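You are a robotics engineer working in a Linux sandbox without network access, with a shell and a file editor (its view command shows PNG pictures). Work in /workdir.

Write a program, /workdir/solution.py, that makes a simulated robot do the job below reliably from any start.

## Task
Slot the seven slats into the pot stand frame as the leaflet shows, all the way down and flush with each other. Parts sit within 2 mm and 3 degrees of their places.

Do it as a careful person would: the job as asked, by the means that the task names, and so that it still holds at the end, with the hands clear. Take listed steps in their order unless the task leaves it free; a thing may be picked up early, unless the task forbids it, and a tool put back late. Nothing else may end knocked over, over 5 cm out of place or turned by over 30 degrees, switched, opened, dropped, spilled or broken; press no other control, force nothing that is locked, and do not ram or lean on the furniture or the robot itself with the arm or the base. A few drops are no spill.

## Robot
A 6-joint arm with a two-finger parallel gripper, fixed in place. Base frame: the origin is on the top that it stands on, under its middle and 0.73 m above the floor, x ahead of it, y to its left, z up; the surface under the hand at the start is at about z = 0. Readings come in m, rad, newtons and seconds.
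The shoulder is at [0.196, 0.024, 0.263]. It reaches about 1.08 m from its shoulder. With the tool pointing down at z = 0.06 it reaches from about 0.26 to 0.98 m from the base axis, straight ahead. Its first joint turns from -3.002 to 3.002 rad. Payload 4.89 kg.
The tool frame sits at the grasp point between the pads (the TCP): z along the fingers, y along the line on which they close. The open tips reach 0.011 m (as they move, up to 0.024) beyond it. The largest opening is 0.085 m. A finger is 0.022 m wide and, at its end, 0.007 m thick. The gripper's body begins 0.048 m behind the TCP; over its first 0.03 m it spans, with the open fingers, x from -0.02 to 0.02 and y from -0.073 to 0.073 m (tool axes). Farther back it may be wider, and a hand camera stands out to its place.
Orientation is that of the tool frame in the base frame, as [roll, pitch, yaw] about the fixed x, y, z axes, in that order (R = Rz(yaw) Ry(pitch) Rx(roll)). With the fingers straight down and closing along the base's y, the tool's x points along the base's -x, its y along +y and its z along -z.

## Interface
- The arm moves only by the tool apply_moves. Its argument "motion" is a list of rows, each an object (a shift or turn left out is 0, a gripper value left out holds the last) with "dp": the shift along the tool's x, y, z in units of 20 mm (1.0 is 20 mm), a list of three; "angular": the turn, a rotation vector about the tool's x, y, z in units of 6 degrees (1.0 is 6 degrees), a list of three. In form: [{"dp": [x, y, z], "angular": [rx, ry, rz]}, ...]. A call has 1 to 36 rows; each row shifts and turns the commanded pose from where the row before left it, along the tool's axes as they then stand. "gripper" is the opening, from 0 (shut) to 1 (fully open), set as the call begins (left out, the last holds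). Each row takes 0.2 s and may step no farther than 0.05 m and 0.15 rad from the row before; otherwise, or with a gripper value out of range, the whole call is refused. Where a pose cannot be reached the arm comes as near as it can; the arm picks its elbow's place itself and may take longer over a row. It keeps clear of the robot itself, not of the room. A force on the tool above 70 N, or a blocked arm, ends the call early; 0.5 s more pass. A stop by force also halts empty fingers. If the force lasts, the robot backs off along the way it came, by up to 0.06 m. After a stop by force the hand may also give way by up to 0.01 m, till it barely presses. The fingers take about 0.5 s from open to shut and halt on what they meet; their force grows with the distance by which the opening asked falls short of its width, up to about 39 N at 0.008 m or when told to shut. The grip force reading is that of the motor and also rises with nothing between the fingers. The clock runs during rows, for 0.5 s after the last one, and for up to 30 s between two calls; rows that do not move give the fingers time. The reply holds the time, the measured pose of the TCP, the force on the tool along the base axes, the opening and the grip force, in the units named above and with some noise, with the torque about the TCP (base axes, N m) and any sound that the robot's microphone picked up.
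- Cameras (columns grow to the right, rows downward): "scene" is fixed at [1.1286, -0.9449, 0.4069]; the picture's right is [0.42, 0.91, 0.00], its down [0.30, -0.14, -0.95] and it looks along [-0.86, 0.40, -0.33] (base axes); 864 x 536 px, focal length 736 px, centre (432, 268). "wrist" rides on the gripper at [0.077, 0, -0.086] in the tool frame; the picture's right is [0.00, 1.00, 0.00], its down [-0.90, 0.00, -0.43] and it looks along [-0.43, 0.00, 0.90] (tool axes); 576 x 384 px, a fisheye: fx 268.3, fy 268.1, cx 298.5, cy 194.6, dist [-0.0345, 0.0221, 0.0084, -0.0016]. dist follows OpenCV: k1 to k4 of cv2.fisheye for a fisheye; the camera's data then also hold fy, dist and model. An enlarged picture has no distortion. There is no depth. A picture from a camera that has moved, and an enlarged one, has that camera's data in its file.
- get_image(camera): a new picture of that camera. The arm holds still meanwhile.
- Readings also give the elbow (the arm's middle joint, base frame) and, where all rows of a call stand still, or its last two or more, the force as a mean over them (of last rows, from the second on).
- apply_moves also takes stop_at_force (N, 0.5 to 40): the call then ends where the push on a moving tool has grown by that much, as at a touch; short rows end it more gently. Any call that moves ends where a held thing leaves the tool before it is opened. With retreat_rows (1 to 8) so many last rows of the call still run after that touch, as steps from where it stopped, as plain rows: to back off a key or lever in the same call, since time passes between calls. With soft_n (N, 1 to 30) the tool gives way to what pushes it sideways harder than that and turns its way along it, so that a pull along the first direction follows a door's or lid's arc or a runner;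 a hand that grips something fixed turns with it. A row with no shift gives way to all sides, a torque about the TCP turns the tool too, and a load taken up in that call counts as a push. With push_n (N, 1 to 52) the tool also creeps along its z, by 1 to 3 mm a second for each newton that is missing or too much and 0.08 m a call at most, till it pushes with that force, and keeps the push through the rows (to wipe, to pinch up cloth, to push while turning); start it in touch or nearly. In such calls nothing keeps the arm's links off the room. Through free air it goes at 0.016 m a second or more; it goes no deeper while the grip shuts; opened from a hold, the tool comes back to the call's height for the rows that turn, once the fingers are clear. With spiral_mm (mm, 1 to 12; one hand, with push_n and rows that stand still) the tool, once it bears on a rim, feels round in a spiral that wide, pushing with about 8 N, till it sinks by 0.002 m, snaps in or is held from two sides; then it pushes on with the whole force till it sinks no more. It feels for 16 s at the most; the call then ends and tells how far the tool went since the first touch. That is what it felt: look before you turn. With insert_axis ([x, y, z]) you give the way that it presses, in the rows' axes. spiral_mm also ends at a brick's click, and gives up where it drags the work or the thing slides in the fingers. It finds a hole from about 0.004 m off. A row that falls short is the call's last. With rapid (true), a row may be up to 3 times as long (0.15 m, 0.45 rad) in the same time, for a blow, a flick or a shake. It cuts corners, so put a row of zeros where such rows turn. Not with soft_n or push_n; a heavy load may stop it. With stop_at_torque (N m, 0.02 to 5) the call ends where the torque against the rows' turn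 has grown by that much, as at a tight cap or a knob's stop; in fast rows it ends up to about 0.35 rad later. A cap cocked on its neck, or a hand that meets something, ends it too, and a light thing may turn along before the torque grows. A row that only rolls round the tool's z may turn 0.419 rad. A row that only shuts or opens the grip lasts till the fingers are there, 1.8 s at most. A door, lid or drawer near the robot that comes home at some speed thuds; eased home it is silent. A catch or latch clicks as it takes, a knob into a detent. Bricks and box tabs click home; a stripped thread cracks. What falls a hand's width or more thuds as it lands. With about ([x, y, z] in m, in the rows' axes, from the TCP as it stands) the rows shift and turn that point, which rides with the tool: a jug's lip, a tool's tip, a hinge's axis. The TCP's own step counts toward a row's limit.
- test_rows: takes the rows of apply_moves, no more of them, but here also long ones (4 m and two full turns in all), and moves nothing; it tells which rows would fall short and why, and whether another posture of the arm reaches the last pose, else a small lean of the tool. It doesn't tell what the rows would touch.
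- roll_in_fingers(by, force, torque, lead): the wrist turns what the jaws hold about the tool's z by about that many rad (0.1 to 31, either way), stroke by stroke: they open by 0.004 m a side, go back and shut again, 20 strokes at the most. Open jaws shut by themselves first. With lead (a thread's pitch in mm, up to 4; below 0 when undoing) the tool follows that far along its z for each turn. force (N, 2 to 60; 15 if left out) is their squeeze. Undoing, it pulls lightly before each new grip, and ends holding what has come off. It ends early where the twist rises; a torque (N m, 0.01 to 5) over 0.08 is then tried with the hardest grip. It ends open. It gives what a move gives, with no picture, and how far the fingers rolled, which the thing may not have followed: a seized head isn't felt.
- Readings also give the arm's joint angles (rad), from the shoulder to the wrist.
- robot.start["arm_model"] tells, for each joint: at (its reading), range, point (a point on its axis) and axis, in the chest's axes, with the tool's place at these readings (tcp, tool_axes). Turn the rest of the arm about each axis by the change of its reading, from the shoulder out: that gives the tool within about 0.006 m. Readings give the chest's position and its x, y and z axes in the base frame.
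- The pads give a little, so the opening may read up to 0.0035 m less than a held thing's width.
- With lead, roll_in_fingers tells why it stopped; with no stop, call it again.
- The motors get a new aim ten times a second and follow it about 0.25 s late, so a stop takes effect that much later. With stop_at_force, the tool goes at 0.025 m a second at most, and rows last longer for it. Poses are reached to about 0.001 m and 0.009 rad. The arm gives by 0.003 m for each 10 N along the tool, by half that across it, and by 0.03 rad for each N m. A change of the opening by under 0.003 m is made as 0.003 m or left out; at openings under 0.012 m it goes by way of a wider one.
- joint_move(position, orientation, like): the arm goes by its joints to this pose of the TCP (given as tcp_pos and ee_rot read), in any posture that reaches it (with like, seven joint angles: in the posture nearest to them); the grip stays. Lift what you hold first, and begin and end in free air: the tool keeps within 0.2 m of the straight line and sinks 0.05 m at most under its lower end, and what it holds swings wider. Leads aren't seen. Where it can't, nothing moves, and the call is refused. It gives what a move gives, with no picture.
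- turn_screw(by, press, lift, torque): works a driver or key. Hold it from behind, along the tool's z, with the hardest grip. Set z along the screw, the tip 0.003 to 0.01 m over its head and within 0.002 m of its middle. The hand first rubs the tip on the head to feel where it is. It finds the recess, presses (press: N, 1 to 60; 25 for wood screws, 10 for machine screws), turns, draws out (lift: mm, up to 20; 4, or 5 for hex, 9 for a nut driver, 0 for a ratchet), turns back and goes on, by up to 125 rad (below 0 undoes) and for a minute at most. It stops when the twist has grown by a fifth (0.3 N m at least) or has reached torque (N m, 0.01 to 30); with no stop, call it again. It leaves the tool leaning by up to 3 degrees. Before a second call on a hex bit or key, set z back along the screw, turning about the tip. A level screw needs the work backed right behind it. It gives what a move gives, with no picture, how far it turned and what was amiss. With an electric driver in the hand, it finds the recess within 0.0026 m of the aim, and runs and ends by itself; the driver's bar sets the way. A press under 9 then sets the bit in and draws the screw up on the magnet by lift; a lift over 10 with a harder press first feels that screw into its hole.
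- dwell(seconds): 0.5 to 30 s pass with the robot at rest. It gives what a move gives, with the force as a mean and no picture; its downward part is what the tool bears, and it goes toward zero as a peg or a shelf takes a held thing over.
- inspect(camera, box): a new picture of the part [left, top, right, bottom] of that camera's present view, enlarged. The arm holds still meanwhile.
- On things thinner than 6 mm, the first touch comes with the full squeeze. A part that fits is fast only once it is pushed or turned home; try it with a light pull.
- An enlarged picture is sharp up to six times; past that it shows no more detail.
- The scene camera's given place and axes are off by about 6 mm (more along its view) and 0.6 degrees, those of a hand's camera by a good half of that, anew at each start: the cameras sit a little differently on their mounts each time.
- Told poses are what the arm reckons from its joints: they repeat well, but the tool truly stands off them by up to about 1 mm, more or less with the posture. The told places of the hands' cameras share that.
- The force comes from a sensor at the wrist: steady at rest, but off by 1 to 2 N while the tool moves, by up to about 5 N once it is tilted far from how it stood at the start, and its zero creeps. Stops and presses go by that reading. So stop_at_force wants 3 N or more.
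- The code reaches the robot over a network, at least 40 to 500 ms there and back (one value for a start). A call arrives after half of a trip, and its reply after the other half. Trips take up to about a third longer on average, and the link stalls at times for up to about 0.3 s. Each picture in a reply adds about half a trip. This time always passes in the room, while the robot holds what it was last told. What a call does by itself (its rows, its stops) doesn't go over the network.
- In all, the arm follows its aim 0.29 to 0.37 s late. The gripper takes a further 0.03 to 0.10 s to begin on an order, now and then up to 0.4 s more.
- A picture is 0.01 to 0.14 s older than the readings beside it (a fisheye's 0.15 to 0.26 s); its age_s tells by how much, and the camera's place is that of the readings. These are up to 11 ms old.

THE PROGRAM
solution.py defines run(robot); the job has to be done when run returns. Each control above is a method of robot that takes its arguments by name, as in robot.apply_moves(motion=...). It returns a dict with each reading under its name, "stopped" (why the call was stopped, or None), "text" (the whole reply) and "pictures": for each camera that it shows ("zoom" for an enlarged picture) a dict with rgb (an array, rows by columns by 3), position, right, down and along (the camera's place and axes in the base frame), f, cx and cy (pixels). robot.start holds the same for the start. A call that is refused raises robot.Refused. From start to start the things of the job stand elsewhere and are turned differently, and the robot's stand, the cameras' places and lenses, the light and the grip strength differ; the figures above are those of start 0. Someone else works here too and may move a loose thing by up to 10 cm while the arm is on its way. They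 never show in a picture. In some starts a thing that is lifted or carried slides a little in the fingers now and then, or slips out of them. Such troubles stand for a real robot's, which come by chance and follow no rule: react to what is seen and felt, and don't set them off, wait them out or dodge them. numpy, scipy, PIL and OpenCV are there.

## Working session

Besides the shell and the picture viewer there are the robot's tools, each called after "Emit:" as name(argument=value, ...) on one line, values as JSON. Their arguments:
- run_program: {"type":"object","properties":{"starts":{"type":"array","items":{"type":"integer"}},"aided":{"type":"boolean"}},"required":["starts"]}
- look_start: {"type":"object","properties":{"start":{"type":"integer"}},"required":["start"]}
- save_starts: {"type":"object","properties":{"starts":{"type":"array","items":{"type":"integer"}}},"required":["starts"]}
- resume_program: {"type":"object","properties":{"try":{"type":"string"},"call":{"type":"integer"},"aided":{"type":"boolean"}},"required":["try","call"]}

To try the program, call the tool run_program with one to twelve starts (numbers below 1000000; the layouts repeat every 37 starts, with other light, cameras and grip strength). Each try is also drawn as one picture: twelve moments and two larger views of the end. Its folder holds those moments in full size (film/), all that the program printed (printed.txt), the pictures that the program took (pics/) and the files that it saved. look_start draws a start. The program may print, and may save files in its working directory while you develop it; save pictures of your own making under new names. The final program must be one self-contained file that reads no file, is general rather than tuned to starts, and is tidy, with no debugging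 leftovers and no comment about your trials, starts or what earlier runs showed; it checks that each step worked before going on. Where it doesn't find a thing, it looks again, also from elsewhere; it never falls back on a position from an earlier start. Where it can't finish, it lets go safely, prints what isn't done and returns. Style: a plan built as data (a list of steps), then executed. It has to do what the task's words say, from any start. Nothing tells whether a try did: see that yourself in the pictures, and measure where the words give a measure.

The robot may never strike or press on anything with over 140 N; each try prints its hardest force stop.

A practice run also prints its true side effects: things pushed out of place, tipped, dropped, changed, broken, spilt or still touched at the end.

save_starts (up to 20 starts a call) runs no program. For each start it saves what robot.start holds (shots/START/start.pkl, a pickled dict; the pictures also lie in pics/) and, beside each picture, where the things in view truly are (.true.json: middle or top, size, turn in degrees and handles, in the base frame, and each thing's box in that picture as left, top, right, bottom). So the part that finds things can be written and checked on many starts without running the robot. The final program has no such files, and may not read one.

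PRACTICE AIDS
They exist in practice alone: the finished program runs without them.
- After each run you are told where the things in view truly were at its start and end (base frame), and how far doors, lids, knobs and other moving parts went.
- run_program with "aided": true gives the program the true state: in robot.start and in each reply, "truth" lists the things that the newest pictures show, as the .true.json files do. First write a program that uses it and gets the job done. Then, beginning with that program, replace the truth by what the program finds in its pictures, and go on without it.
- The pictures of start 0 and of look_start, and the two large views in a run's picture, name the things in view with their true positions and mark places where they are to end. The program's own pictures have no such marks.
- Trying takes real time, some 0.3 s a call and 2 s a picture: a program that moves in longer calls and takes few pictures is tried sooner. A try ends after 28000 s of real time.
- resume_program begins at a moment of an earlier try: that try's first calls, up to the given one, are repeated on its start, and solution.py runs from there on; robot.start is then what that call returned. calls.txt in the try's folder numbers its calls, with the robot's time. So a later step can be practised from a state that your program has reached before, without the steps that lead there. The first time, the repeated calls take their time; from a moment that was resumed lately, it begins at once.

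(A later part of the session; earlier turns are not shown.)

View /workdir/viz/a.png

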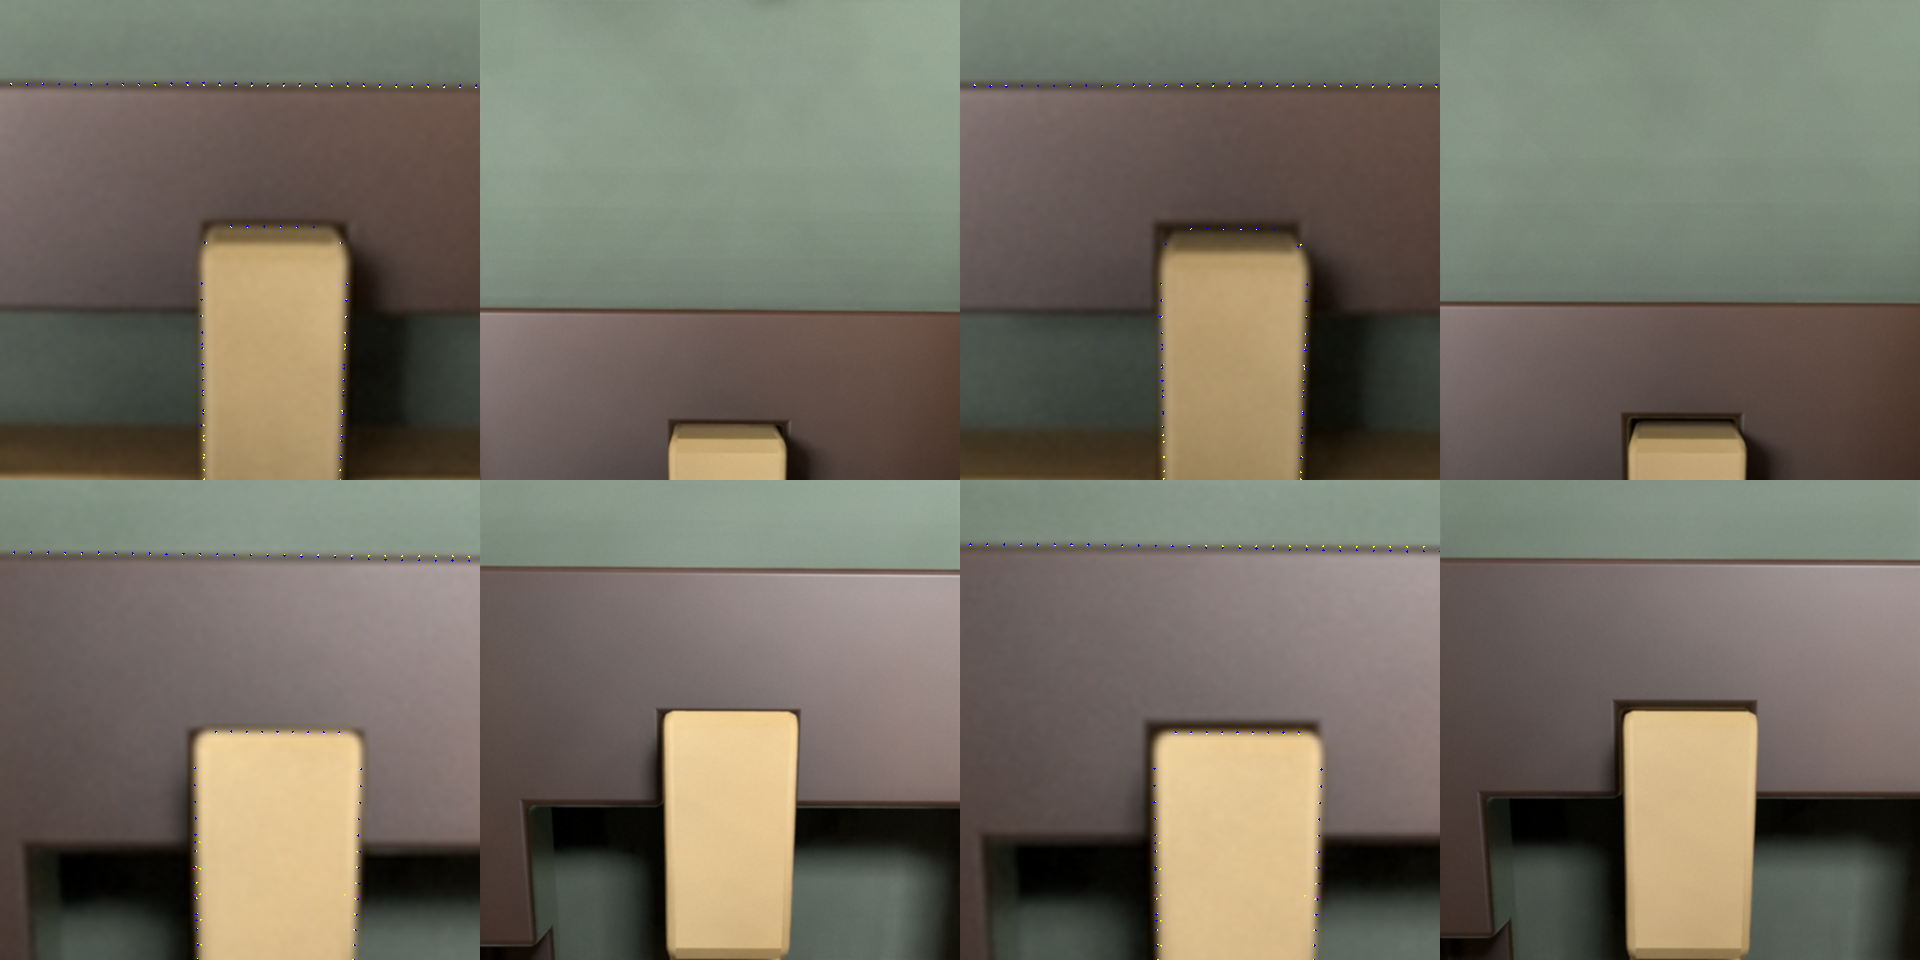

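```bash
cd /workdir && ls && cat build.sh && cat p1_geometry.py p2_vision.py
```

```text
__pycache__
build.sh
col.py
dev.py
exp_ins.py
exp_play.py
hooks.py
lib0.py
meas.py
p1_geometry.py
p2_vision.py
p3_hand.py
p4_job.py
pics
reach.py
runs
shots
show.py
solution.py
start0
t1.py
t2.py
t3.py
t4.py
t5.py
t6.py
t7.py
t8.py
viz
#!/bin/bash
cd /workdir; cat p[0-9]_*.py > solution.py
[ "$1" = final ] || cat hooks.py >> solution.py
python3 -m py_compile solution.py && wc -l solution.py
"""Assemble the lattice pot stand: seven half-lapped slats go into a pocketed frame."""
import itertools
from collections import namedtuple

import cv2
import numpy as np
from scipy.spatial.transform import Rotation

MM = 0.001
DEG = np.pi / 180

# ------------------------------------------------------------------ the parts
# A part's own axes lie at its middle: x along its length, z up as it sits in the stand.

PITCH = 36 * MM
NOTCH = 13 * MM
HEIGHT = 20 * MM
THICK = 12 * MM
POCKET_FLOOR = 8 * MM
FRAME_OUTER = np.array([188, 152]) * MM
FRAME_INNER = np.array([148, 112]) * MM
POCKET_REACH = 8 * MM
LENGTH = {"long": 163 * MM, "short": 127 * MM}
NOTCHES = {"long": PITCH * np.array([-1.5, -0.5, 0.5, 1.5]), "short": PITCH * np.array([-1, 0, 1])}
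NOTCH_SIDE = {"long": 1, "short": -1}
SIGNS = np.array(list(itertools.product((-1, 1), repeat=3)))


def block(low, high, chamfer=0.0, bevel=0.0):
    """Corners of a box, chamfered in its x-z profile and bevelled along its y faces."""
    low, high = np.array(low, float), np.array(high, float)
    cuts = {(chamfer, bevel, 0), (0, bevel, chamfer), (chamfer, 0, bevel), (bevel, 0, chamfer)}
    return np.vstack([(low + high) / 2 + SIGNS * ((high - low) / 2 - cut) for cut in sorted(cuts)])


def spans_between(notches, half_length):
    """The stretches of a bar that its notches leave standing."""
    marks = [-half_length, *np.add.outer(notches, [-NOTCH / 2, NOTCH / 2]).ravel(), half_length]
    return list(zip(marks[::2], marks[1::2]))


def slat_solids(size):
    """A slat as convex pieces: its teeth and the back that joins them."""
    half, y, z = LENGTH[size] / 2, THICK / 2, HEIGHT / 2
    teeth = [block((a, -y, -z), (b, y, z), 1.2 * MM, 0.45 * MM)
             for a, b in spans_between(NOTCHES[size], half)]
    low, high = sorted((0, -NOTCH_SIDE[size] * z))
    return teeth + [block((5 * MM - half, -y, low), (half - 5 * MM, y, high), 0, 0.45 * MM)]


def frame_solids():
    """The frame as its four walls."""
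    (ox, oy), (ix, iy), z = FRAME_OUTER / 2, FRAME_INNER / 2, HEIGHT / 2
    walls = [((ix, -oy, -z), (ox, oy, z)), ((-ox, -oy, -z), (-ix, oy, z)),
             ((-ox, iy, -z), (ox, oy, z)), ((-ox, -oy, -z), (ox, -iy, z))]
    return [block(low, high, 0.6 * MM, 0.6 * MM) for low, high in walls]


SOLIDS = {"long": slat_solids("long"), "short": slat_solids("short"), "frame": frame_solids()}


# ------------------------------------------------------------------ poses (4 x 4)

def make_pose(position=(0, 0, 0), rotation=(0, 0, 0)):
    """A pose from a position and a rotation, given as a matrix or a rotation vector."""
    rotation = np.asarray(rotation, float)
    pose = np.eye(4)
    pose[:3, :3] = rotation if rotation.ndim == 2 else Rotation.from_rotvec(rotation).as_matrix()
    pose[:3, 3] = position
    return pose


def level_pose(x, y, z, yaw):
    return make_pose((x, y, z), (0, 0, yaw))


HALF_TURN = level_pose(0, 0, 0, np.pi)
FLIP = make_pose(rotation=(np.pi, 0, 0))


def inverse(pose):
    return np.linalg.inv(pose)


def carry(pose, points):
    return np.asarray(points) @ pose[:3, :3].T + pose[:3, 3]


def raised(pose, by):
    return make_pose((0, 0, by)) @ pose


def at_height(pose, z):
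    return raised(pose, z - pose[2, 3])


def yaw_of(pose):
    return np.arctan2(pose[1, 0], pose[0, 0])


def wrap(angle, period=2 * np.pi):
    return (angle + period / 2) % period - period / 2


def turn_of(pose):
    return Rotation.from_matrix(pose[:3, :3]).as_rotvec()


def nudged(pose, change):
    """The pose shifted and turned along its own axes."""
    return pose @ make_pose(change[:3], change[3:6])


def close(a, b, shift, turn):
    """Whether two poses differ by less than that shift and turn."""
    change = inverse(a) @ b
    return np.linalg.norm(change[:3, 3]) < shift and np.linalg.norm(turn_of(change)) < turn


def distance(a, b):
    """Level distance between two poses."""
    return float(np.linalg.norm(a[:2, 3] - b[:2, 3]))


# ------------------------------------------------------------------ seeing

def ramp(value, start, end):
    return np.clip((value - start) / (end - start), 0, 1)


def colour_layers(rgb):
    """How much each pixel looks like the mat, the frame, a red or a pale slat.

    Hues are taken relative to the mat's, which cancels the camera's colour cast.
    """
    r, g, b = cv2.split(cv2.GaussianBlur(rgb, (0, 0), 0.8) + 4)
    warm, blue = np.log(r / g), np.log(b / g)
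    greenish = (warm < -0.03) & (blue < 0.03) & (g > 50)
    mat_warm, mat_blue, mat_level = -0.13, -0.13, 140.0
    if greenish.mean() > 0.02:
        mat_warm, mat_blue = np.median(warm[greenish]), np.median(blue[greenish])
        mat_level = np.median(g[greenish])
    warm, blue, level = warm - mat_warm, blue - mat_blue, g / mat_level
    redness = (np.exp(warm - 0.13) - 1) * level
    mat = ramp(warm, 0.15, 0.07) * ramp(warm + blue, 0.22, 0.12) * ramp(warm, -0.35, -0.25)
    pale = (ramp(warm, 0.08, 0.15) * ramp(warm, 0.75, 0.6) * ramp(level, 0.15, 0.25)
            * ramp(-blue - 0.5 * warm, -0.10, -0.02))
    red = np.maximum(ramp(warm, 0.55, 0.75), ramp(redness, 0.14, 0.30)) * (1 - pale)
    brown = (1 - mat) * (1 - pale * ramp(level, 0.45, 0.6)) * ramp(warm, 0.9, 0.7) * ramp(level, 1.1, 0.8)
    return {name: layer.astype(np.float32) for name, layer in
            dict(mat=mat, brown=brown, red=red, pale=pale).items()}


def camera_pose(picture):
    axes = np.column_stack([picture["right"], picture["down"], picture["along"]])
    return make_pose(picture["position"], Rotation.from_matrix(axes).as_matrix())


class View:
    """One picture with its camera. Blockers are convex bodies that hide a part of it."""

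    def __init__(self, picture, pose, blockers=()):
        self.pose = pose
        self.focal = np.array([picture["f"], picture.get("fy", picture["f"])])
        self.centre = np.array([picture["cx"], picture["cy"]]) - 0.5
        self.fisheye = picture.get("dist")
        self.rgb = np.asarray(picture["rgb"], np.float32)
        self.layers = colour_layers(self.rgb)
        self.clear = 1 - self.cover(blockers)
        if self.fisheye is not None:
            rows, columns = np.indices(self.clear.shape)
            self.clear *= np.hypot(columns - self.centre[0], rows - self.centre[1]) < self.focal[0]

    def project(self, points, pose=None):
        """Pixels of base-frame points; those behind the camera land outside the picture."""
        local = carry(inverse(self.pose if pose is None else pose), points)
        flat = local[..., :2] / np.maximum(local[..., 2:], 1e-4)
        if self.fisheye is not None:
            radius = np.maximum(np.linalg.norm(flat, axis=-1, keepdims=True), 1e-9)
            angle = np.arctan(radius)
            flat = flat / radius * angle * np.polyval([*self.fisheye[::-1], 1], angle ** 2)
        return np.clip(flat * self.focal + self.centre, -5000, 5000)

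    def contains(self, pixels, margin=0):
        size = np.array(self.rgb.shape[1::-1]) - 1
        return np.all((pixels >= margin) & (pixels <= size - margin), axis=-1)

    def layer_at(self, name, points):
        return sample(self.layers[name], self.project(points))

    def cover(self, bodies):
        """Mask of the pixels that the convex bodies (base-frame corners) cover."""
        mask = np.zeros(self.rgb.shape[:2], np.float32)
        for body in bodies:
            hull = cv2.convexHull(np.round(self.project(body) * 16).astype(np.int32))
            cv2.fillConvexPoly(mask, hull, 1, shift=4)
        return mask


def sample(image, pixels):
    """Bilinear values at the pixels; zero outside the picture."""
    pixels = np.asarray(pixels, np.float32)
    grid = pixels if pixels.ndim == 3 else pixels[None]
    values = cv2.remap(image, grid, None, cv2.INTER_LINEAR)
    return values if pixels.ndim == 3 else values[0]


def placed_solids(shape, pose):
    return [carry(pose, solid) for solid in SOLIDS[shape]]


Edges = namedtuple("Edges", "view points normals pixels")


def outline(view, shape, pose, hidden, spacing=4.0):
    """Points of the part's silhouette, in its own axes, with their outward picture normals."""
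    points, normals = [np.zeros((0, 3))], [np.zeros((0, 2))]
    for solid in SOLIDS[shape]:
        pixels = view.project(carry(pose, solid))
        hull = cv2.convexHull(pixels.astype(np.float32), returnPoints=False).ravel()
        for a, b in zip(hull, np.roll(hull, -1)):
            step = pixels[b] - pixels[a]
            length = np.linalg.norm(step)
            count = min(int((length - 2) / spacing), 120)
            if count > 0:
                share = (np.arange(count)[:, None] + 1) / (count + 1)
                points.append(solid[a] + share * (solid[b] - solid[a]))
                normals.append(np.tile([step[1] / length, -step[0] / length], (count, 1)))
    points, normals = np.vstack(points), np.vstack(normals)
    if not len(points):
        return points, normals
    pixels = view.project(carry(pose, points))
    beyond = view.clear * (1 - view.cover(placed_solids(shape, pose) + list(hidden)))
    keep = (view.contains(pixels, 5) & (sample(beyond, pixels + 3 * normals) > 0.7)
            & (sample(view.clear, pixels - 2 * normals) > 0.7))
    if shape == "frame":
        keep &= np.any(np.abs(points[:, :2]) > FRAME_OUTER / 2 - MM, axis=1)
    return points[keep], normals[keep]


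def find_edges(view, shape, colour, pose, reach, hidden=()):
    """Search across the silhouette, up to reach (m) each way, for where the part ends."""
    points, normals = outline(view, shape, pose, hidden)
    if not len(points):
        return Edges(view, points, normals, normals)
    depth = np.linalg.norm(pose[:3, 3] - view.pose[:3, 3])
    span = int(max(3, reach * view.focal[0] / depth)) + 4
    offsets = np.arange(-span, span + 0.1, 0.5)
    starts = view.project(carry(pose, points))
    lines = starts[:, None] + offsets[None, :, None] * normals[:, None]
    side = normals[:, None, ::-1] * [1, -1]

    def profile(image):
        return sum(sample(image, lines + k * side) for k in (-1, 0, 1)) / 3

    own = 1 - profile(view.layers["mat"])
    if shape != "frame":
        own = (own + profile(view.layers[colour])) / 2
    drop = np.zeros_like(own)
    drop[:, 6:-6] = (own[:, :-12] + own[:, 3:-9] - own[:, 9:-3] - own[:, 12:]) / 2
    rough = np.argmax(drop * (1 - 0.3 * np.abs(offsets) / span), axis=1)
    rows = np.arange(len(points))
    colours = profile(view.rgb)
    hue = colours - 0.75 * colours.mean(axis=2, keepdims=True)
    slope = np.zeros_like(own)
    slope[:, 1:-1] = np.sum((hue[:, 2:] - hue[:, :-2]) ** 2, axis=2)
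    slope *= np.abs(np.arange(len(offsets)) - rough[:, None]) <= 5
    weight = np.maximum(slope - 0.3 * slope.max(axis=1, keepdims=True), 0) + 1e-9
    found = (weight * offsets).sum(axis=1) / weight.sum(axis=1)
    pixels = starts + found[:, None] * normals
    keep = (drop[rows, rough] > 0.25) & view.contains(pixels, 5)
    return Edges(view, points[keep], normals[keep], pixels[keep])


def edge_errors(edges, pose, camera=None):
    """Pixels by which the model's silhouette lies outside the edges found."""
    pixels = edges.view.project(carry(pose, edges.points), camera)
    return np.sum((pixels - edges.pixels) * edges.normals, axis=1)


def robust_solve(errors, freedom, start, scale):
    """Least squares that discounts errors beyond scale, with priors of width freedom about zero."""
    freedom = np.asarray(freedom, float)
    values = np.array(start, float)
    free = np.flatnonzero(freedom > 0)
    for _ in range(3):
        error = errors(values)
        slopes = np.column_stack([(errors(values + 1e-5 * np.eye(len(values))[k]) - error) / 1e-5
                                  for k in free])
        step = np.zeros(len(free))
        for _ in range(6):
            weight = 1 / (1 + ((error + slopes @ step) / scale) ** 2) / (2 * scale) ** 2
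            normal = slopes.T @ (slopes * weight[:, None]) + np.diag(freedom[free] ** -2)
            step = -np.linalg.solve(normal, slopes.T @ (weight * error)
                                    + values[free] / freedom[free] ** 2)
        values[free] += step
    return values


class Fit(namedtuple("Fit", "pose support weakest edges")):
    """A part's pose, with the share of its visible silhouette that agrees with the pictures:
    in all (support) and on the worst of its four sides (weakest)."""

    @property
    def sound(self):
        return self.support > 0.55 and self.weakest > 0.3


ON_TABLE = (20 * MM, 20 * MM, MM, 0, 0, 10 * DEG)
SWELL = 0.3


def side_counts(shape, points):
    """How many of a part's points lie on each of its four sides."""
    end = np.vstack(SOLIDS[shape])[:, 0].max() - 1.3 * MM
    x, y = points[:, :2].T
    return np.bincount(np.where(np.abs(x) > end, x > 0, 2 + (y > 0)), minlength=4)


def fit_part(views, shape, colour, guess, freedom=ON_TABLE, reach=6 * MM, hidden=()):
    """Move the part's model from the guess until its silhouette lies on the pictures' edges.

    Blur may swell the silhouette by a fraction of a pixel, which is solved for as well.
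    """
    change = np.zeros(7)
    for share, scale in ((1, 3.0), (0.7, 1.5), (0.35, 0.8), (0, 0.5), (0, 0.4)):
        edges = [find_edges(view, shape, colour, nudged(guess, change), reach * share, hidden)
                 for view in views]
        if sum(len(e.points) for e in edges) < 12:
            return Fit(guess, 0.0, 0.0, edges)
        change = robust_solve(
            lambda c: np.concatenate([edge_errors(e, nudged(guess, c)) for e in edges]) + c[6],
            [*freedom, SWELL], change, scale)
    pose = nudged(guess, change)
    points = np.vstack([e.points for e in edges])
    errors = np.abs(np.concatenate([edge_errors(e, pose) for e in edges]) + change[6])
    visible = sum(side_counts(shape, outline(view, shape, pose, hidden)[0]) for view in views)
    shares = np.where(visible > 2, side_counts(shape, points[errors < 2.6]) / np.maximum(visible, 1), 1)
    return Fit(pose, np.sum(errors < 1.3) / max(visible.sum(), 1), shares.min(), edges)


def fit_mount(views, frame):
    """The hand camera's error on its mount, and the frame's pose, from several views of it."""
    told = [view.pose for view in views]
    values = np.zeros(13)
    freedom = [5 * MM] * 3 + [0.6 * DEG] * 3 + [*ON_TABLE, SWELL]
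    for reach, scale in ((10 * MM, 4.0), (5 * MM, 1.5), (2 * MM, 0.6), (0, 0.4)):
        edges = [find_edges(view, "frame", "brown", nudged(frame, values[6:]), reach)
                 for view in views]
        values = robust_solve(
            lambda v: np.concatenate([edge_errors(e, nudged(frame, v[6:]), nudged(camera, v))
                                      for e, camera in zip(edges, told)]) + v[12], freedom, values, scale)
        for view, camera in zip(views, told):
            view.pose = nudged(camera, values)
    return nudged(np.eye(4), values), nudged(frame, values[6:])


class TopMap:
    """The table around a point as seen from above, carved from one or more views."""

    def __init__(self, views, centre, half_width, cell, heights=(2 * MM, 11 * MM)):
        ticks = np.arange(-half_width, half_width, cell)
        x, y = np.meshgrid(centre[0] + ticks, centre[1] + ticks)
        self.origin, self.cell = np.array([x[0, 0], y[0, 0]]), cell
        self.layers = {name: np.zeros(x.shape, np.float32) for name in views[0].layers}
        self.seen = np.zeros(x.shape, np.float32)
        for view in views:
            pixels = [view.project(np.dstack([x, y, np.full_like(x, z)])) for z in heights]
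            seen = np.min([sample(view.clear, p) for p in pixels], axis=0)
            self.seen += seen
            for name, layer in view.layers.items():
                merge = np.max if name == "mat" else np.min
                self.layers[name] += seen * merge([sample(layer, p) for p in pixels], axis=0)
        for layer in self.layers.values():
            layer /= np.maximum(self.seen, 1)

    def cells(self, points):
        return (np.asarray(points)[..., :2] - self.origin) / self.cell

    def search(self, template, count):
        """The best (score, pose) matches of a template, a list of (image, points).

        The score is the product of each image's mean at its points.
        """
        radius = int(max(np.linalg.norm(points, axis=1).max() for _, points in template) / self.cell) + 2
        best = np.zeros(self.seen.shape, np.float32)
        best_yaw = np.zeros_like(best)
        for yaw in np.arange(0, np.pi, 4 * DEG):
            score = np.ones_like(best)
            for image, points in template:
                kernel = np.zeros((2 * radius + 1,) * 2, np.float32)
                turned = points @ level_pose(0, 0, 0, yaw)[:2, :2].T
                columns, rows = np.round(turned / self.cell).astype(int).T + radius
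                np.add.at(kernel, (rows, columns), 1 / len(points))
                score *= cv2.filter2D(image, -1, kernel, borderType=cv2.BORDER_CONSTANT)
            best_yaw[score > best] = yaw
            best = np.maximum(best, score)
        places = []
        for _ in range(count):
            row, column = np.unravel_index(np.argmax(best), best.shape)
            x, y = self.origin + self.cell * np.array([column, row])
            places.append((float(best[row, column]), level_pose(x, y, HEIGHT / 2, best_yaw[row, column])))
            cv2.circle(best, (int(column), int(row)), int(18 * MM / self.cell), 0, -1)
        return places


def patch(x_range, y_range, step=2):
    """Points that fill a rectangle and its mirror images about both axes; ranges in mm."""
    x, y = np.meshgrid(*[np.arange(low, high + 0.1, step) for low, high in (x_range, y_range)])
    points = np.column_stack([x.ravel(), y.ravel()]) * MM
    return np.vstack([points * signs for signs in itertools.product((-1, 1), repeat=2)])


def frame_places(top, count=3):
    """Where a dark ring of the frame's size stands on the mat."""
    (ox, oy), (ix, iy) = FRAME_OUTER / 2 / MM, FRAME_INNER / 2 / MM
    walls = np.vstack([patch((0, ox - 4), (iy + 8, oy - 4)), patch((ix + 8, ox - 4), (0, iy + 8))])
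    around = np.vstack([patch((0, ox), (oy + 6, oy + 14)), patch((ox + 6, ox + 14), (0, oy))])
    hole = patch((0, ix - 6), (0, iy - 6), 4)
    brown, mat = top.layers["brown"], top.layers["mat"]
    return top.search([(brown, walls), (mat, around), (1 - brown, hole)], count)


def slat_places(top, size, colour, count=4):
    """Where a bar of the slat's colour and length lies, with other colours around it."""
    half = LENGTH[size] / 2 / MM
    own = top.layers[colour]
    ground = np.maximum(top.layers["mat"], 0.7 * (1 - own) * (top.seen > 0.5)).astype(np.float32)
    template = [(own, patch((0, half - 4), (0, 2))), (ground, patch((0, half), (17, 19)))]
    for image, points in ((own, patch((half - 18, half - 4), (0, 2))), (1 - own, patch((half + 5, half + 17), (0, 2)))):
        template += [(image, points[points[:, 0] * side > 0]) for side in (-1, 1)]
    return top.search(template, count)
```

```bash
cd /workdir && cat p3_hand.py p4_job.py
```

```text
# ------------------------------------------------------------------ the arm and hand

FULL_OPENING = 85 * MM
CAMERA_IN_TOOL = (77 * MM, 0, -86 * MM)
WIDE_BOX = [125, 10, 471, 366]
CLOSE_BOX = [160, 15, 436, 300]


def tip_reach(opening):
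    """How far the finger tips stand beyond the TCP."""
    return float(np.interp(opening, np.array([17, 29, 42, 85]) * MM, np.array([24.3, 23.6, 22.2, 11]) * MM))


def gripper_bodies(opening):
    """The gripper's fingers, links and palm as convex bodies in the tool's axes."""
    tip, inner = tip_reach(opening), opening / 2
    finger = block((-12 * MM, inner, tip - 40 * MM), (12 * MM, inner + 15 * MM, tip + MM))
    links = np.vstack([block((-20 * MM, inner + MM, tip - 44 * MM), (20 * MM, inner + 24 * MM, tip - 32 * MM)),
                       block((-20 * MM, 9 * MM, -62 * MM), (20 * MM, 72 * MM, -44 * MM))])
    palm = block((-30 * MM, -45 * MM, -80 * MM), (22 * MM, 45 * MM, -57 * MM))
    return [finger, links, finger * [1, -1, 1], links * [1, -1, 1], palm]


def tool_pose(position, yaw, lean=(0, 0, 0)):
    """The tool pointing down with its x along yaw, then leaned by a level rotation vector."""
    return make_pose(position, lean) @ level_pose(0, 0, 0, yaw) @ FLIP


def lean_of(pose):
    """The level rotation vector that takes straight down to the tool's z."""
    axis = np.cross([0, 0, -1], pose[:3, 2])
    size = np.linalg.norm(axis)
    return axis / max(size, 1e-9) * np.arctan2(size, -pose[2, 2])


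class Hand:
    """Moves the tool along straight lines, works the fingers and takes pictures."""

    def __init__(self, robot):
        self.robot = robot
        self.reading = robot.start
        self.aim = self.pose
        seen = inverse(self.pose) @ camera_pose(robot.start["pictures"]["wrist"])
        self.mount = make_pose(CAMERA_IN_TOOL, seen[:3, :3])
        model = robot.start["arm_model"]
        points, axes = np.array(model["point"]), np.array(model["axis"])
        across = np.eye(3) - np.outer(axes[1], axes[1])
        self.hub = points[0] + robot.start["chest position"]
        self.arm_length = sum(np.linalg.norm(across @ (points[b] - points[a])) for a, b in ((1, 3), (3, 4)))
        self.side_offset = abs((points[5] - points[0]) @ axes[1])
        self.wrist_offset = np.linalg.norm(across @ (points[6] - points[4]) - (
            (points[6] - points[4]) @ axes[6]) * axes[6])
        self.hand_length = (np.array(model["tcp"]) - points[5]) @ axes[6]

    @property
    def pose(self):
        turn = Rotation.from_euler("xyz", self.reading["ee_rot"]).as_matrix()
        return make_pose(self.reading["tcp_pos"], turn)

    @property
    def opening(self):
        return self.reading["width"]

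    @property
    def holding(self):
        return abs(self.opening - THICK) < 2 * MM

    def outward(self, position):
        """Level direction from the first joint to the position."""
        away = np.append((position - self.hub)[:2], 0)
        return away / np.linalg.norm(away)

    def inward_yaw(self, position):
        away = self.outward(position)
        return np.arctan2(-away[1], -away[0])

    def twist(self, pose):
        """The tool's yaw from the middle of the wrist's range, where the camera faces the base."""
        upright = make_pose(rotation=-lean_of(pose)) @ pose
        return wrap(yaw_of(upright) - self.inward_yaw(pose[:3, 3]))

    def slack(self, pose):
        """How far the arm is from being fully stretched at this tool pose."""
        wrist = pose[:3, 3] - self.hand_length * pose[:3, 2] - self.hub
        out = np.sqrt(max(wrist[0] ** 2 + wrist[1] ** 2 - self.side_offset ** 2, 0))
        lean = np.arctan2(pose[:3, 2] @ self.outward(pose[:3, 3]), -pose[2, 2])
        return self.arm_length - np.hypot(out - self.wrist_offset * np.cos(lean),
                                          wrist[2] - self.wrist_offset * np.sin(lean))

    def path(self, start, goal, step):
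        """Poses along a straight line, turning the way round that the wrist allows."""
        leans, twists = [lean_of(p) for p in (start, goal)], [self.twist(p) for p in (start, goal)]
        swing = abs(wrap(self.inward_yaw(goal[:3, 3]) - self.inward_yaw(start[:3, 3])))
        turn = abs(twists[1] - twists[0]) + np.linalg.norm(leans[1] - leans[0]) + 1.5 * swing
        count = int(np.ceil(max(np.linalg.norm(goal[:3, 3] - start[:3, 3]) / step, turn / 0.13, 1)))
        poses = []
        for share in np.arange(1, count + 1) / count:
            position, twist, lean = [a + share * (b - a) for a, b in
                                     ((start[:3, 3], goal[:3, 3]), twists, leans)]
            poses.append(tool_pose(position, twist + self.inward_yaw(position), lean))
        return poses

    def move(self, *goals, step=30 * MM, opening=None, settle=0, touch=None):
        """Go through the goals; with touch, only until that force is felt. True if it got there."""
        poses = [self.aim]
        for goal in goals:
            poses += self.path(poses[-1], goal, step)
        poses += [poses[-1]] * settle
        options = {} if opening is None else {"gripper": opening / FULL_OPENING}
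        if touch:
            options["stop_at_force"] = touch
        for first in range(0, len(poses) - 1, 36):
            leg = poses[first:first + 37]
            changes = [inverse(a) @ b for a, b in zip(leg, leg[1:])]
            rows = [{"dp": (c[:3, 3] / (20 * MM)).tolist(), "angular": (turn_of(c) / (6 * DEG)).tolist()}
                    for c in changes]
            self.reading = self.robot.apply_moves(motion=rows, **options)
            if self.reading["stopped"] or not close(leg[-1], self.pose, 8 * MM, 2.5 * DEG):
                nearest = min(leg, key=lambda pose: np.linalg.norm(pose[:3, 3] - self.pose[:3, 3]))
                on_course = close(nearest, self.pose, step + 8 * MM, DEG)
                self.aim = make_pose(self.pose[:3, 3], (nearest if on_course else self.pose)[:3, :3])
                return False
            self.aim = leg[-1]
        return True

    def trim(self, goal):
        """Make up for what the measured pose still lacks of the goal."""
        self.move(self.aim @ inverse(self.pose) @ goal, settle=2)

    def set_opening(self, opening):
        self.move(opening=opening, settle=1)

    def look(self, box=None):
        """A view from the hand camera: all of it, or the box enlarged."""
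        if box is None:
            picture = self.robot.get_image(camera="wrist")["pictures"]["wrist"]
        else:
            picture = self.robot.inspect(camera="wrist", box=box)["pictures"]["zoom"]
        bodies = [carry(self.pose, body) for body in gripper_bodies(self.opening)]
        return View(picture, self.pose @ self.mount, bodies)

    def look_from_room(self):
        picture = self.robot.get_image(camera="scene")["pictures"]["scene"]
        return View(picture, camera_pose(picture))


# ------------------------------------------------------------------ the job

class Trouble(Exception):
    """A step did not work out."""


Seat = namedtuple("Seat", "size colour offset")

HIGH = 0.34
SURVEY = 0.24
CARRY = 0.09
HOVER = 44 * MM
BITE = {"long": 12 * MM, "short": 7.5 * MM}
ENTRY = {"long": 12 * MM, "short": 20 * MM}
TIP = tip_reach(THICK)
IN_HAND = (6 * MM, 0.6 * MM, 1.5 * MM, 0.3 * DEG, 3 * DEG, 0.4 * DEG)


def seat_pose(frame, seat):
    if seat.size == "long":
        return frame @ level_pose(0, seat.offset, POCKET_FLOOR, 0)
    return frame @ level_pose(seat.offset, 0, POCKET_FLOOR, np.pi / 2)


def same_way(pose, other):
    """The part's pose, turned end for end if need be, to point as the other does."""
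    return pose if pose[:3, 0] @ other[:3, 0] > 0 else pose @ HALF_TURN


class Job:
    def __init__(self, robot):
        self.hand = Hand(robot)
        self.frame = None
        self.table = None
        self.visited = []
        self.filled = []

    # ---- getting about

    def facing(self, position, twist=0.0):
        position = np.asarray(position, float)
        return tool_pose(position, self.hand.inward_yaw(position) + twist)

    def over_frame(self, height, twist, shift=(0, 0)):
        return self.facing([*(self.frame[:2, 3] + shift), height], twist)

    def reaching(self, point, axis, back):
        """The most upright tool pose in reach, back from the point, whose jaws lie along axis."""
        hand = self.hand
        out = hand.outward(point)
        axis = -axis if axis @ out > 0 else axis
        for lean in np.arange(0, 41) * DEG:
            z = out * np.sin(lean) - np.array([0, 0, np.cos(lean)])
            y = np.cross(z, axis)
            y /= np.linalg.norm(y)
            pose = make_pose(point - back * z, np.column_stack([np.cross(y, z), y, z]))
            if hand.slack(pose) > 3 * MM:
                return pose
        raise Trouble("a slat lies out of reach")

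    def rise(self, height=CARRY):
        if self.hand.aim[2, 3] < height:
            self.hand.move(at_height(self.hand.aim, height), step=15 * MM)

    def travel(self, goal, **options):
        """Turn over the frame, where there is room, then go straight to the goal."""
        hand = self.hand
        self.rise()
        middle = self.over_frame(max(CARRY, goal[2, 3]), 0)[:3, 3]
        if not hand.move(tool_pose(middle, yaw_of(hand.aim)), tool_pose(middle, yaw_of(goal)), goal, **options):
            raise Trouble("the arm was held up on its way")

    # ---- finding things

    def seated_solids(self):
        return [solid for seat in self.filled for solid in placed_solids(seat.size, seat_pose(self.frame, seat))]

    def spot_frame(self, position, height):
        """Look down at the position from that height; True if the frame stands about there."""
        hand = self.hand
        radius = np.clip(np.linalg.norm((position - hand.hub)[:2]), 0.45, 0.82)
        hand.move(self.facing([*(hand.hub + radius * hand.outward(position))[:2], height]), settle=3)
        view = hand.look()
        score, guess = frame_places(TopMap([view], hand.aim[:2, 3], 0.45, 3 * MM, (3 * MM, 17 * MM)), 1)[0]
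        fit = fit_part([view], "frame", "brown", guess, (20 * MM, 20 * MM, 5 * MM, 0, 0, 10 * DEG), 8 * MM)
        if score > 0.3 and fit.sound:
            self.frame = at_height(fit.pose, HEIGHT / 2)
        return score > 0.3 and fit.sound

    def find_frame(self):
        hand = self.hand
        if self.frame is not None:
            self.rise(SURVEY)
            if self.spot_frame(self.frame[:3, 3], SURVEY):
                return
        self.rise(HIGH)
        room = TopMap([hand.look_from_room()], hand.hub, 1.1, 5 * MM, (3 * MM, 17 * MM))
        if not any(self.spot_frame(place[:3, 3], HIGH) for _, place in frame_places(room)):
            raise Trouble("the frame was not found")

    def calibrate(self):
        """Learn how the hand camera sits on its mount from views of the frame from all sides."""
        hand = self.hand
        views = []
        for height, twist, shift, box in (
                (SURVEY, 0, (0, 0), None), (SURVEY, 115, (0, 0), None), (0.12, 115, (0, 0), WIDE_BOX),
                (0.14, 0, (0.04, 0), WIDE_BOX), (0.14, 0, (-0.04, 0), WIDE_BOX),
                (0.12, -115, (0, 0), WIDE_BOX), (SURVEY, -115, (0, 0), None)):
            hand.move(self.over_frame(height, twist * DEG, shift), settle=3)
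            views.append(hand.look(box))
        error, frame = fit_mount(views, self.frame)
        fits = [fit_part([view], "frame", "brown", frame, reach=2 * MM) for view in views]
        if not all(fit.sound and close(fit.pose, frame, 2 * MM, DEG) for fit in fits):
            raise Trouble("the views of the frame disagree")
        hand.mount, self.frame = hand.mount @ error, frame
        self.map_table([view for view in views if view.fisheye is not None])

    def map_table(self, views):
        self.table = TopMap(views, self.frame[:2, 3], 0.46, 2 * MM)
        self.visited = []

    def survey(self):
        views = []
        self.rise(SURVEY)
        for twist in (-115, 0, 115):
            self.hand.move(self.over_frame(SURVEY, twist * DEG), settle=3)
            views.append(self.hand.look())
        self.map_table(views)

    def loose_places(self, top, seat):
        """Likely places of such a slat outside the filled seats: the clearest, then the nearest first."""
        taken = self.visited + [seat_pose(self.frame, other) for other in self.filled]
        places = [(score, place) for score, place in slat_places(top, seat.size, seat.colour, 6)
                  if score > 0.4 and all(distance(place, other) > 15 * MM for other in taken)]
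        hub = make_pose(self.hand.hub)
        return [place for _, place in sorted(places, key=lambda p: distance(p[1], hub) / 4 - p[0])]

    def look_closely(self, seat, guess):
        """The pose of such a slat at or near the guess, or None."""
        hand = self.hand
        side = guess[:3, 1] * -np.sign(guess[:3, 1] @ hand.outward(guess[:3, 3]))
        self.travel(self.reaching(guess[:3, 3] + 0.03 * side + [0, 0, 0.10], guess[:3, 0], 0),
                    opening=FULL_OPENING, settle=3)
        view = hand.look(WIDE_BOX)
        places = self.loose_places(TopMap([view], guess[:2, 3], 0.2, 2 * MM), seat)
        for place in sorted(places, key=lambda p: distance(p, guess))[:3]:
            fit = fit_part([view], seat.size, seat.colour, place, reach=9 * MM)
            if fit.sound and fit.support > 0.7:
                return at_height(fit.pose, HEIGHT / 2)
        return None

    def find_slat(self, seat):
        for fresh in (False, True):
            if fresh:
                self.survey()
            for guess in self.loose_places(self.table, seat)[:2]:
                slat = self.look_closely(seat, guess)
                self.visited.append(guess if slat is None else slat)
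                if slat is not None:
                    return slat
        raise Trouble("no such slat was found")

    # ---- handling a slat

    def grasp_for(self, seat, slat):
        """The tool pose and opening that take the slat by its middle."""
        height = HEIGHT - BITE[seat.size]
        grasp = self.reaching(np.append(slat[:2, 3], height), slat[:3, 0], TIP)
        opening = 21 * MM + 10 * MM * np.sin(np.linalg.norm(lean_of(grasp)))
        height = max(height, 1.5 * MM + (opening / 2 + 7 * MM) * abs(grasp[2, 1]) + 11 * MM * abs(grasp[2, 0]))
        return self.reaching(np.append(slat[:2, 3], height), slat[:3, 0], TIP), opening

    def pick(self, seat, slat):
        """Take the slat and lift it. Gives its pose in the tool's axes."""
        hand = self.hand
        grasp, opening = self.grasp_for(seat, slat)
        hand.move(nudged(grasp, [0, 0, -25 * MM, 0, 0, 0]), opening=opening, settle=3, touch=8)
        fit = fit_part([hand.look(WIDE_BOX)], seat.size, seat.colour, slat, reach=3 * MM)
        if not (fit.sound and close(fit.pose, slat, 4 * MM, 3 * DEG)):
            raise Trouble("the slat is no longer where it was")
        slat = at_height(fit.pose, HEIGHT / 2)
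        grasp, _ = self.grasp_for(seat, slat)
        hand.move(hand.aim @ inverse(hand.pose) @ grasp, step=4 * MM, touch=5)
        if not close(hand.pose, grasp, 3 * MM, 2 * DEG):
            raise Trouble("the fingers met something beside the slat")
        hand.set_opening(0)
        if not hand.holding:
            raise Trouble("the fingers missed the slat")
        held = inverse(hand.pose) @ same_way(slat, grasp)
        self.rise()
        return make_pose(held[:3, 3] * [1, 0, 1], (0, -np.arctan2(held[2, 0], held[0, 0]), 0)) @ FLIP

    def sight_seat(self, seat, grip):
        """Hover over the seat and measure both it and the held slat. Gives the seat and the grip."""
        hand = self.hand
        slat = at_height(seat_pose(self.frame, seat), HOVER)
        goal = min((pose @ inverse(grip) for pose in (slat, slat @ HALF_TURN)), key=lambda p: abs(hand.twist(p)))
        if distance(goal, hand.aim) > 10 * MM:
            self.travel(at_height(goal, CARRY))
        hand.move(goal, step=5 * MM, touch=5, settle=3)
        if not hand.holding:
            raise Trouble("the slat slipped out of the fingers")
        view = hand.look(WIDE_BOX)
        held = fit_part([view], seat.size, seat.colour, hand.pose @ grip, IN_HAND)
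        if not held.sound:
            raise Trouble("the slat has shifted in the fingers")
        frame = fit_part([view], "frame", "brown", self.frame,
                         hidden=self.seated_solids() + placed_solids(seat.size, held.pose))
        if not frame.sound:
            raise Trouble("the frame is no longer where it was")
        self.frame = at_height(frame.pose, HEIGHT / 2)
        return same_way(seat_pose(frame.pose, seat), held.pose), inverse(hand.pose) @ held.pose

    def line_up(self, seat, target, grip):
        """Bring the slat's lower ends as near to the target as the arm's smallest steps allow."""
        hand = self.hand
        ends = np.array([[-1, 0, 0], [1, 0, 0]]) * LENGTH[seat.size] / 2 - [0, 0, HEIGHT / 2]
        hand.move(hand.aim @ inverse(hand.pose) @ target @ inverse(grip), step=4 * MM, touch=5, settle=2)
        for allowed, jog in zip(np.linspace(0.35, 0.75, 8) * MM, itertools.cycle((0, 0.4 * MM, -0.4 * MM))):
            along, across, _ = np.abs(carry(inverse(target) @ hand.pose @ grip, ends) - ends).max(axis=0)
            print("miss", (carry(inverse(target) @ hand.pose @ grip, ends) - ends).ravel() / MM)
            if across < allowed and along < allowed + 0.4 * MM:
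                return
            hand.trim(target @ make_pose((jog, 0, 0)) @ inverse(grip))

    def insert(self, seat, grip):
        """Lower the held slat into its pockets, as deep as the fingers can follow, and let go."""
        hand = self.hand
        left = BITE["short"] + MM if seat.size == "short" else 0
        for aside in np.array([0, 0, 0.6, -0.6, 1.1, -1.1]) * MM:
            home, grip = self.sight_seat(seat, grip)
            self.line_up(seat, raised(home, ENTRY[seat.size] + 3 * MM) @ make_pose((0, aside, 0)), grip)
            goal = raised(home, left) @ inverse(grip)
            if seat.size == "short":
                goal = at_height(goal, max(goal[2, 3], home[2, 3] + HEIGHT / 2 + TIP))
            hand.move(raised(hand.aim, goal[2, 3] - hand.pose[2, 3]), step=MM, touch=4, settle=1)
            above = (hand.pose @ grip)[2, 3] - home[2, 3]
            print("above", above / MM)
            if not hand.holding:
                return
            if above < max(left + 2 * MM, 5 * MM):
                hand.set_opening(19 * MM)
                return
            hand.move(raised(hand.aim, HOVER - home[2, 3] - above), step=3 * MM)
        raise Trouble("the slat does not go into its pockets")

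    def press(self, seat, force):
        """Press on the seat's middle with shut fingers. Gives how far the slat stands proud."""
        hand = self.hand
        top = seat_pose(self.frame, seat)[:3, 3] + [0, 0, HEIGHT / 2]
        goal = tool_pose(top + [0, 0, tip_reach(0)], yaw_of(hand.aim))
        self.rise(goal[2, 3] + 18 * MM)
        hand.move(raised(goal, 18 * MM), opening=0, settle=2)
        hand.move(raised(goal, -10 * MM), step=1.5 * MM, touch=force)
        proud = hand.pose[2, 3] - goal[2, 3]
        print("proud", proud / MM)
        self.rise()
        return proud

    def seen_in_seat(self, view, seat):
        top = np.array([[x, 0, HEIGHT / 2] for x in np.linspace(-0.47, 0.47, 40) * LENGTH[seat.size]])
        if seat.size == "long":
            top = top[np.abs(top[:, :1] - NOTCHES["long"]).min(axis=1) > NOTCH / 2 + 2 * MM]
        points = carry(seat_pose(self.frame, seat), top)
        clear = sample(view.clear, view.project(points)) > 0.5
        share = view.layer_at(seat.colour, points[clear]).mean() if clear.any() else 0
        print("seen", seat, share, clear.mean())
        return share > 0.7

    def place(self, seat):
        grip = self.pick(seat, self.find_slat(seat))
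        self.insert(seat, grip)
        if abs(self.press(seat, 12)) > 1.5 * MM:
            raise Trouble("the slat is not all the way down")
        self.hand.move(opening=FULL_OPENING, settle=4)
        if not self.seen_in_seat(self.hand.look(WIDE_BOX), seat):
            raise Trouble("the slat is not in its seat")
        self.filled.append(seat)

    def finish(self):
        self.hand.move(self.over_frame(0.14, self.hand.twist(self.hand.aim)), opening=FULL_OPENING, settle=3)
        view = self.hand.look(WIDE_BOX)
        for seat in self.filled:
            self.seen_in_seat(view, seat)

    def recover(self):
        hand = self.hand
        if hand.holding:
            hand.look(WIDE_BOX)
            self.robot_scene()
            raise SystemError("still holding")
        self.rise(0.12)
        hand.move(opening=FULL_OPENING, settle=4)
        hand.look(WIDE_BOX)
        self.robot_scene()
        self.find_frame()
        self.survey()

    def robot_scene(self):
        view = self.hand.look_from_room()
        c = view.project(self.hand.pose[:3, 3][None] * [1, 1, 0.5])[0]
        self.hand.robot.inspect(camera="scene", box=[int(np.clip(v, 0, m)) for v, m in zip((c[0] - 150, c[1] - 100, c[0] + 150, c[1] + 100), (864, 536, 864, 536))])


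PLAN = [
    (Job.find_frame,),
    (Job.calibrate,),
    (Job.place, Seat("long", "red", 0)),
    (Job.place, Seat("long", "pale", PITCH)),
    (Job.place, Seat("long", "pale", -PITCH)),
    (Job.place, Seat("short", "pale", PITCH / 2)),
    (Job.place, Seat("short", "pale", -PITCH / 2)),
    (Job.place, Seat("short", "red", 1.5 * PITCH)),
    (Job.place, Seat("short", "red", -1.5 * PITCH)),
    (Job.finish,),
]


def run(robot):
    job = Job(robot)
    for action, *arguments in PLAN:
        for attempt in range(3):
            try:
                action(job, *arguments)
                break
            except Trouble as trouble:
                print("TROUBLE", action.__name__, arguments, trouble)
                try:
                    job.recover()
                except SystemError:
                    return
        else:
            return
```

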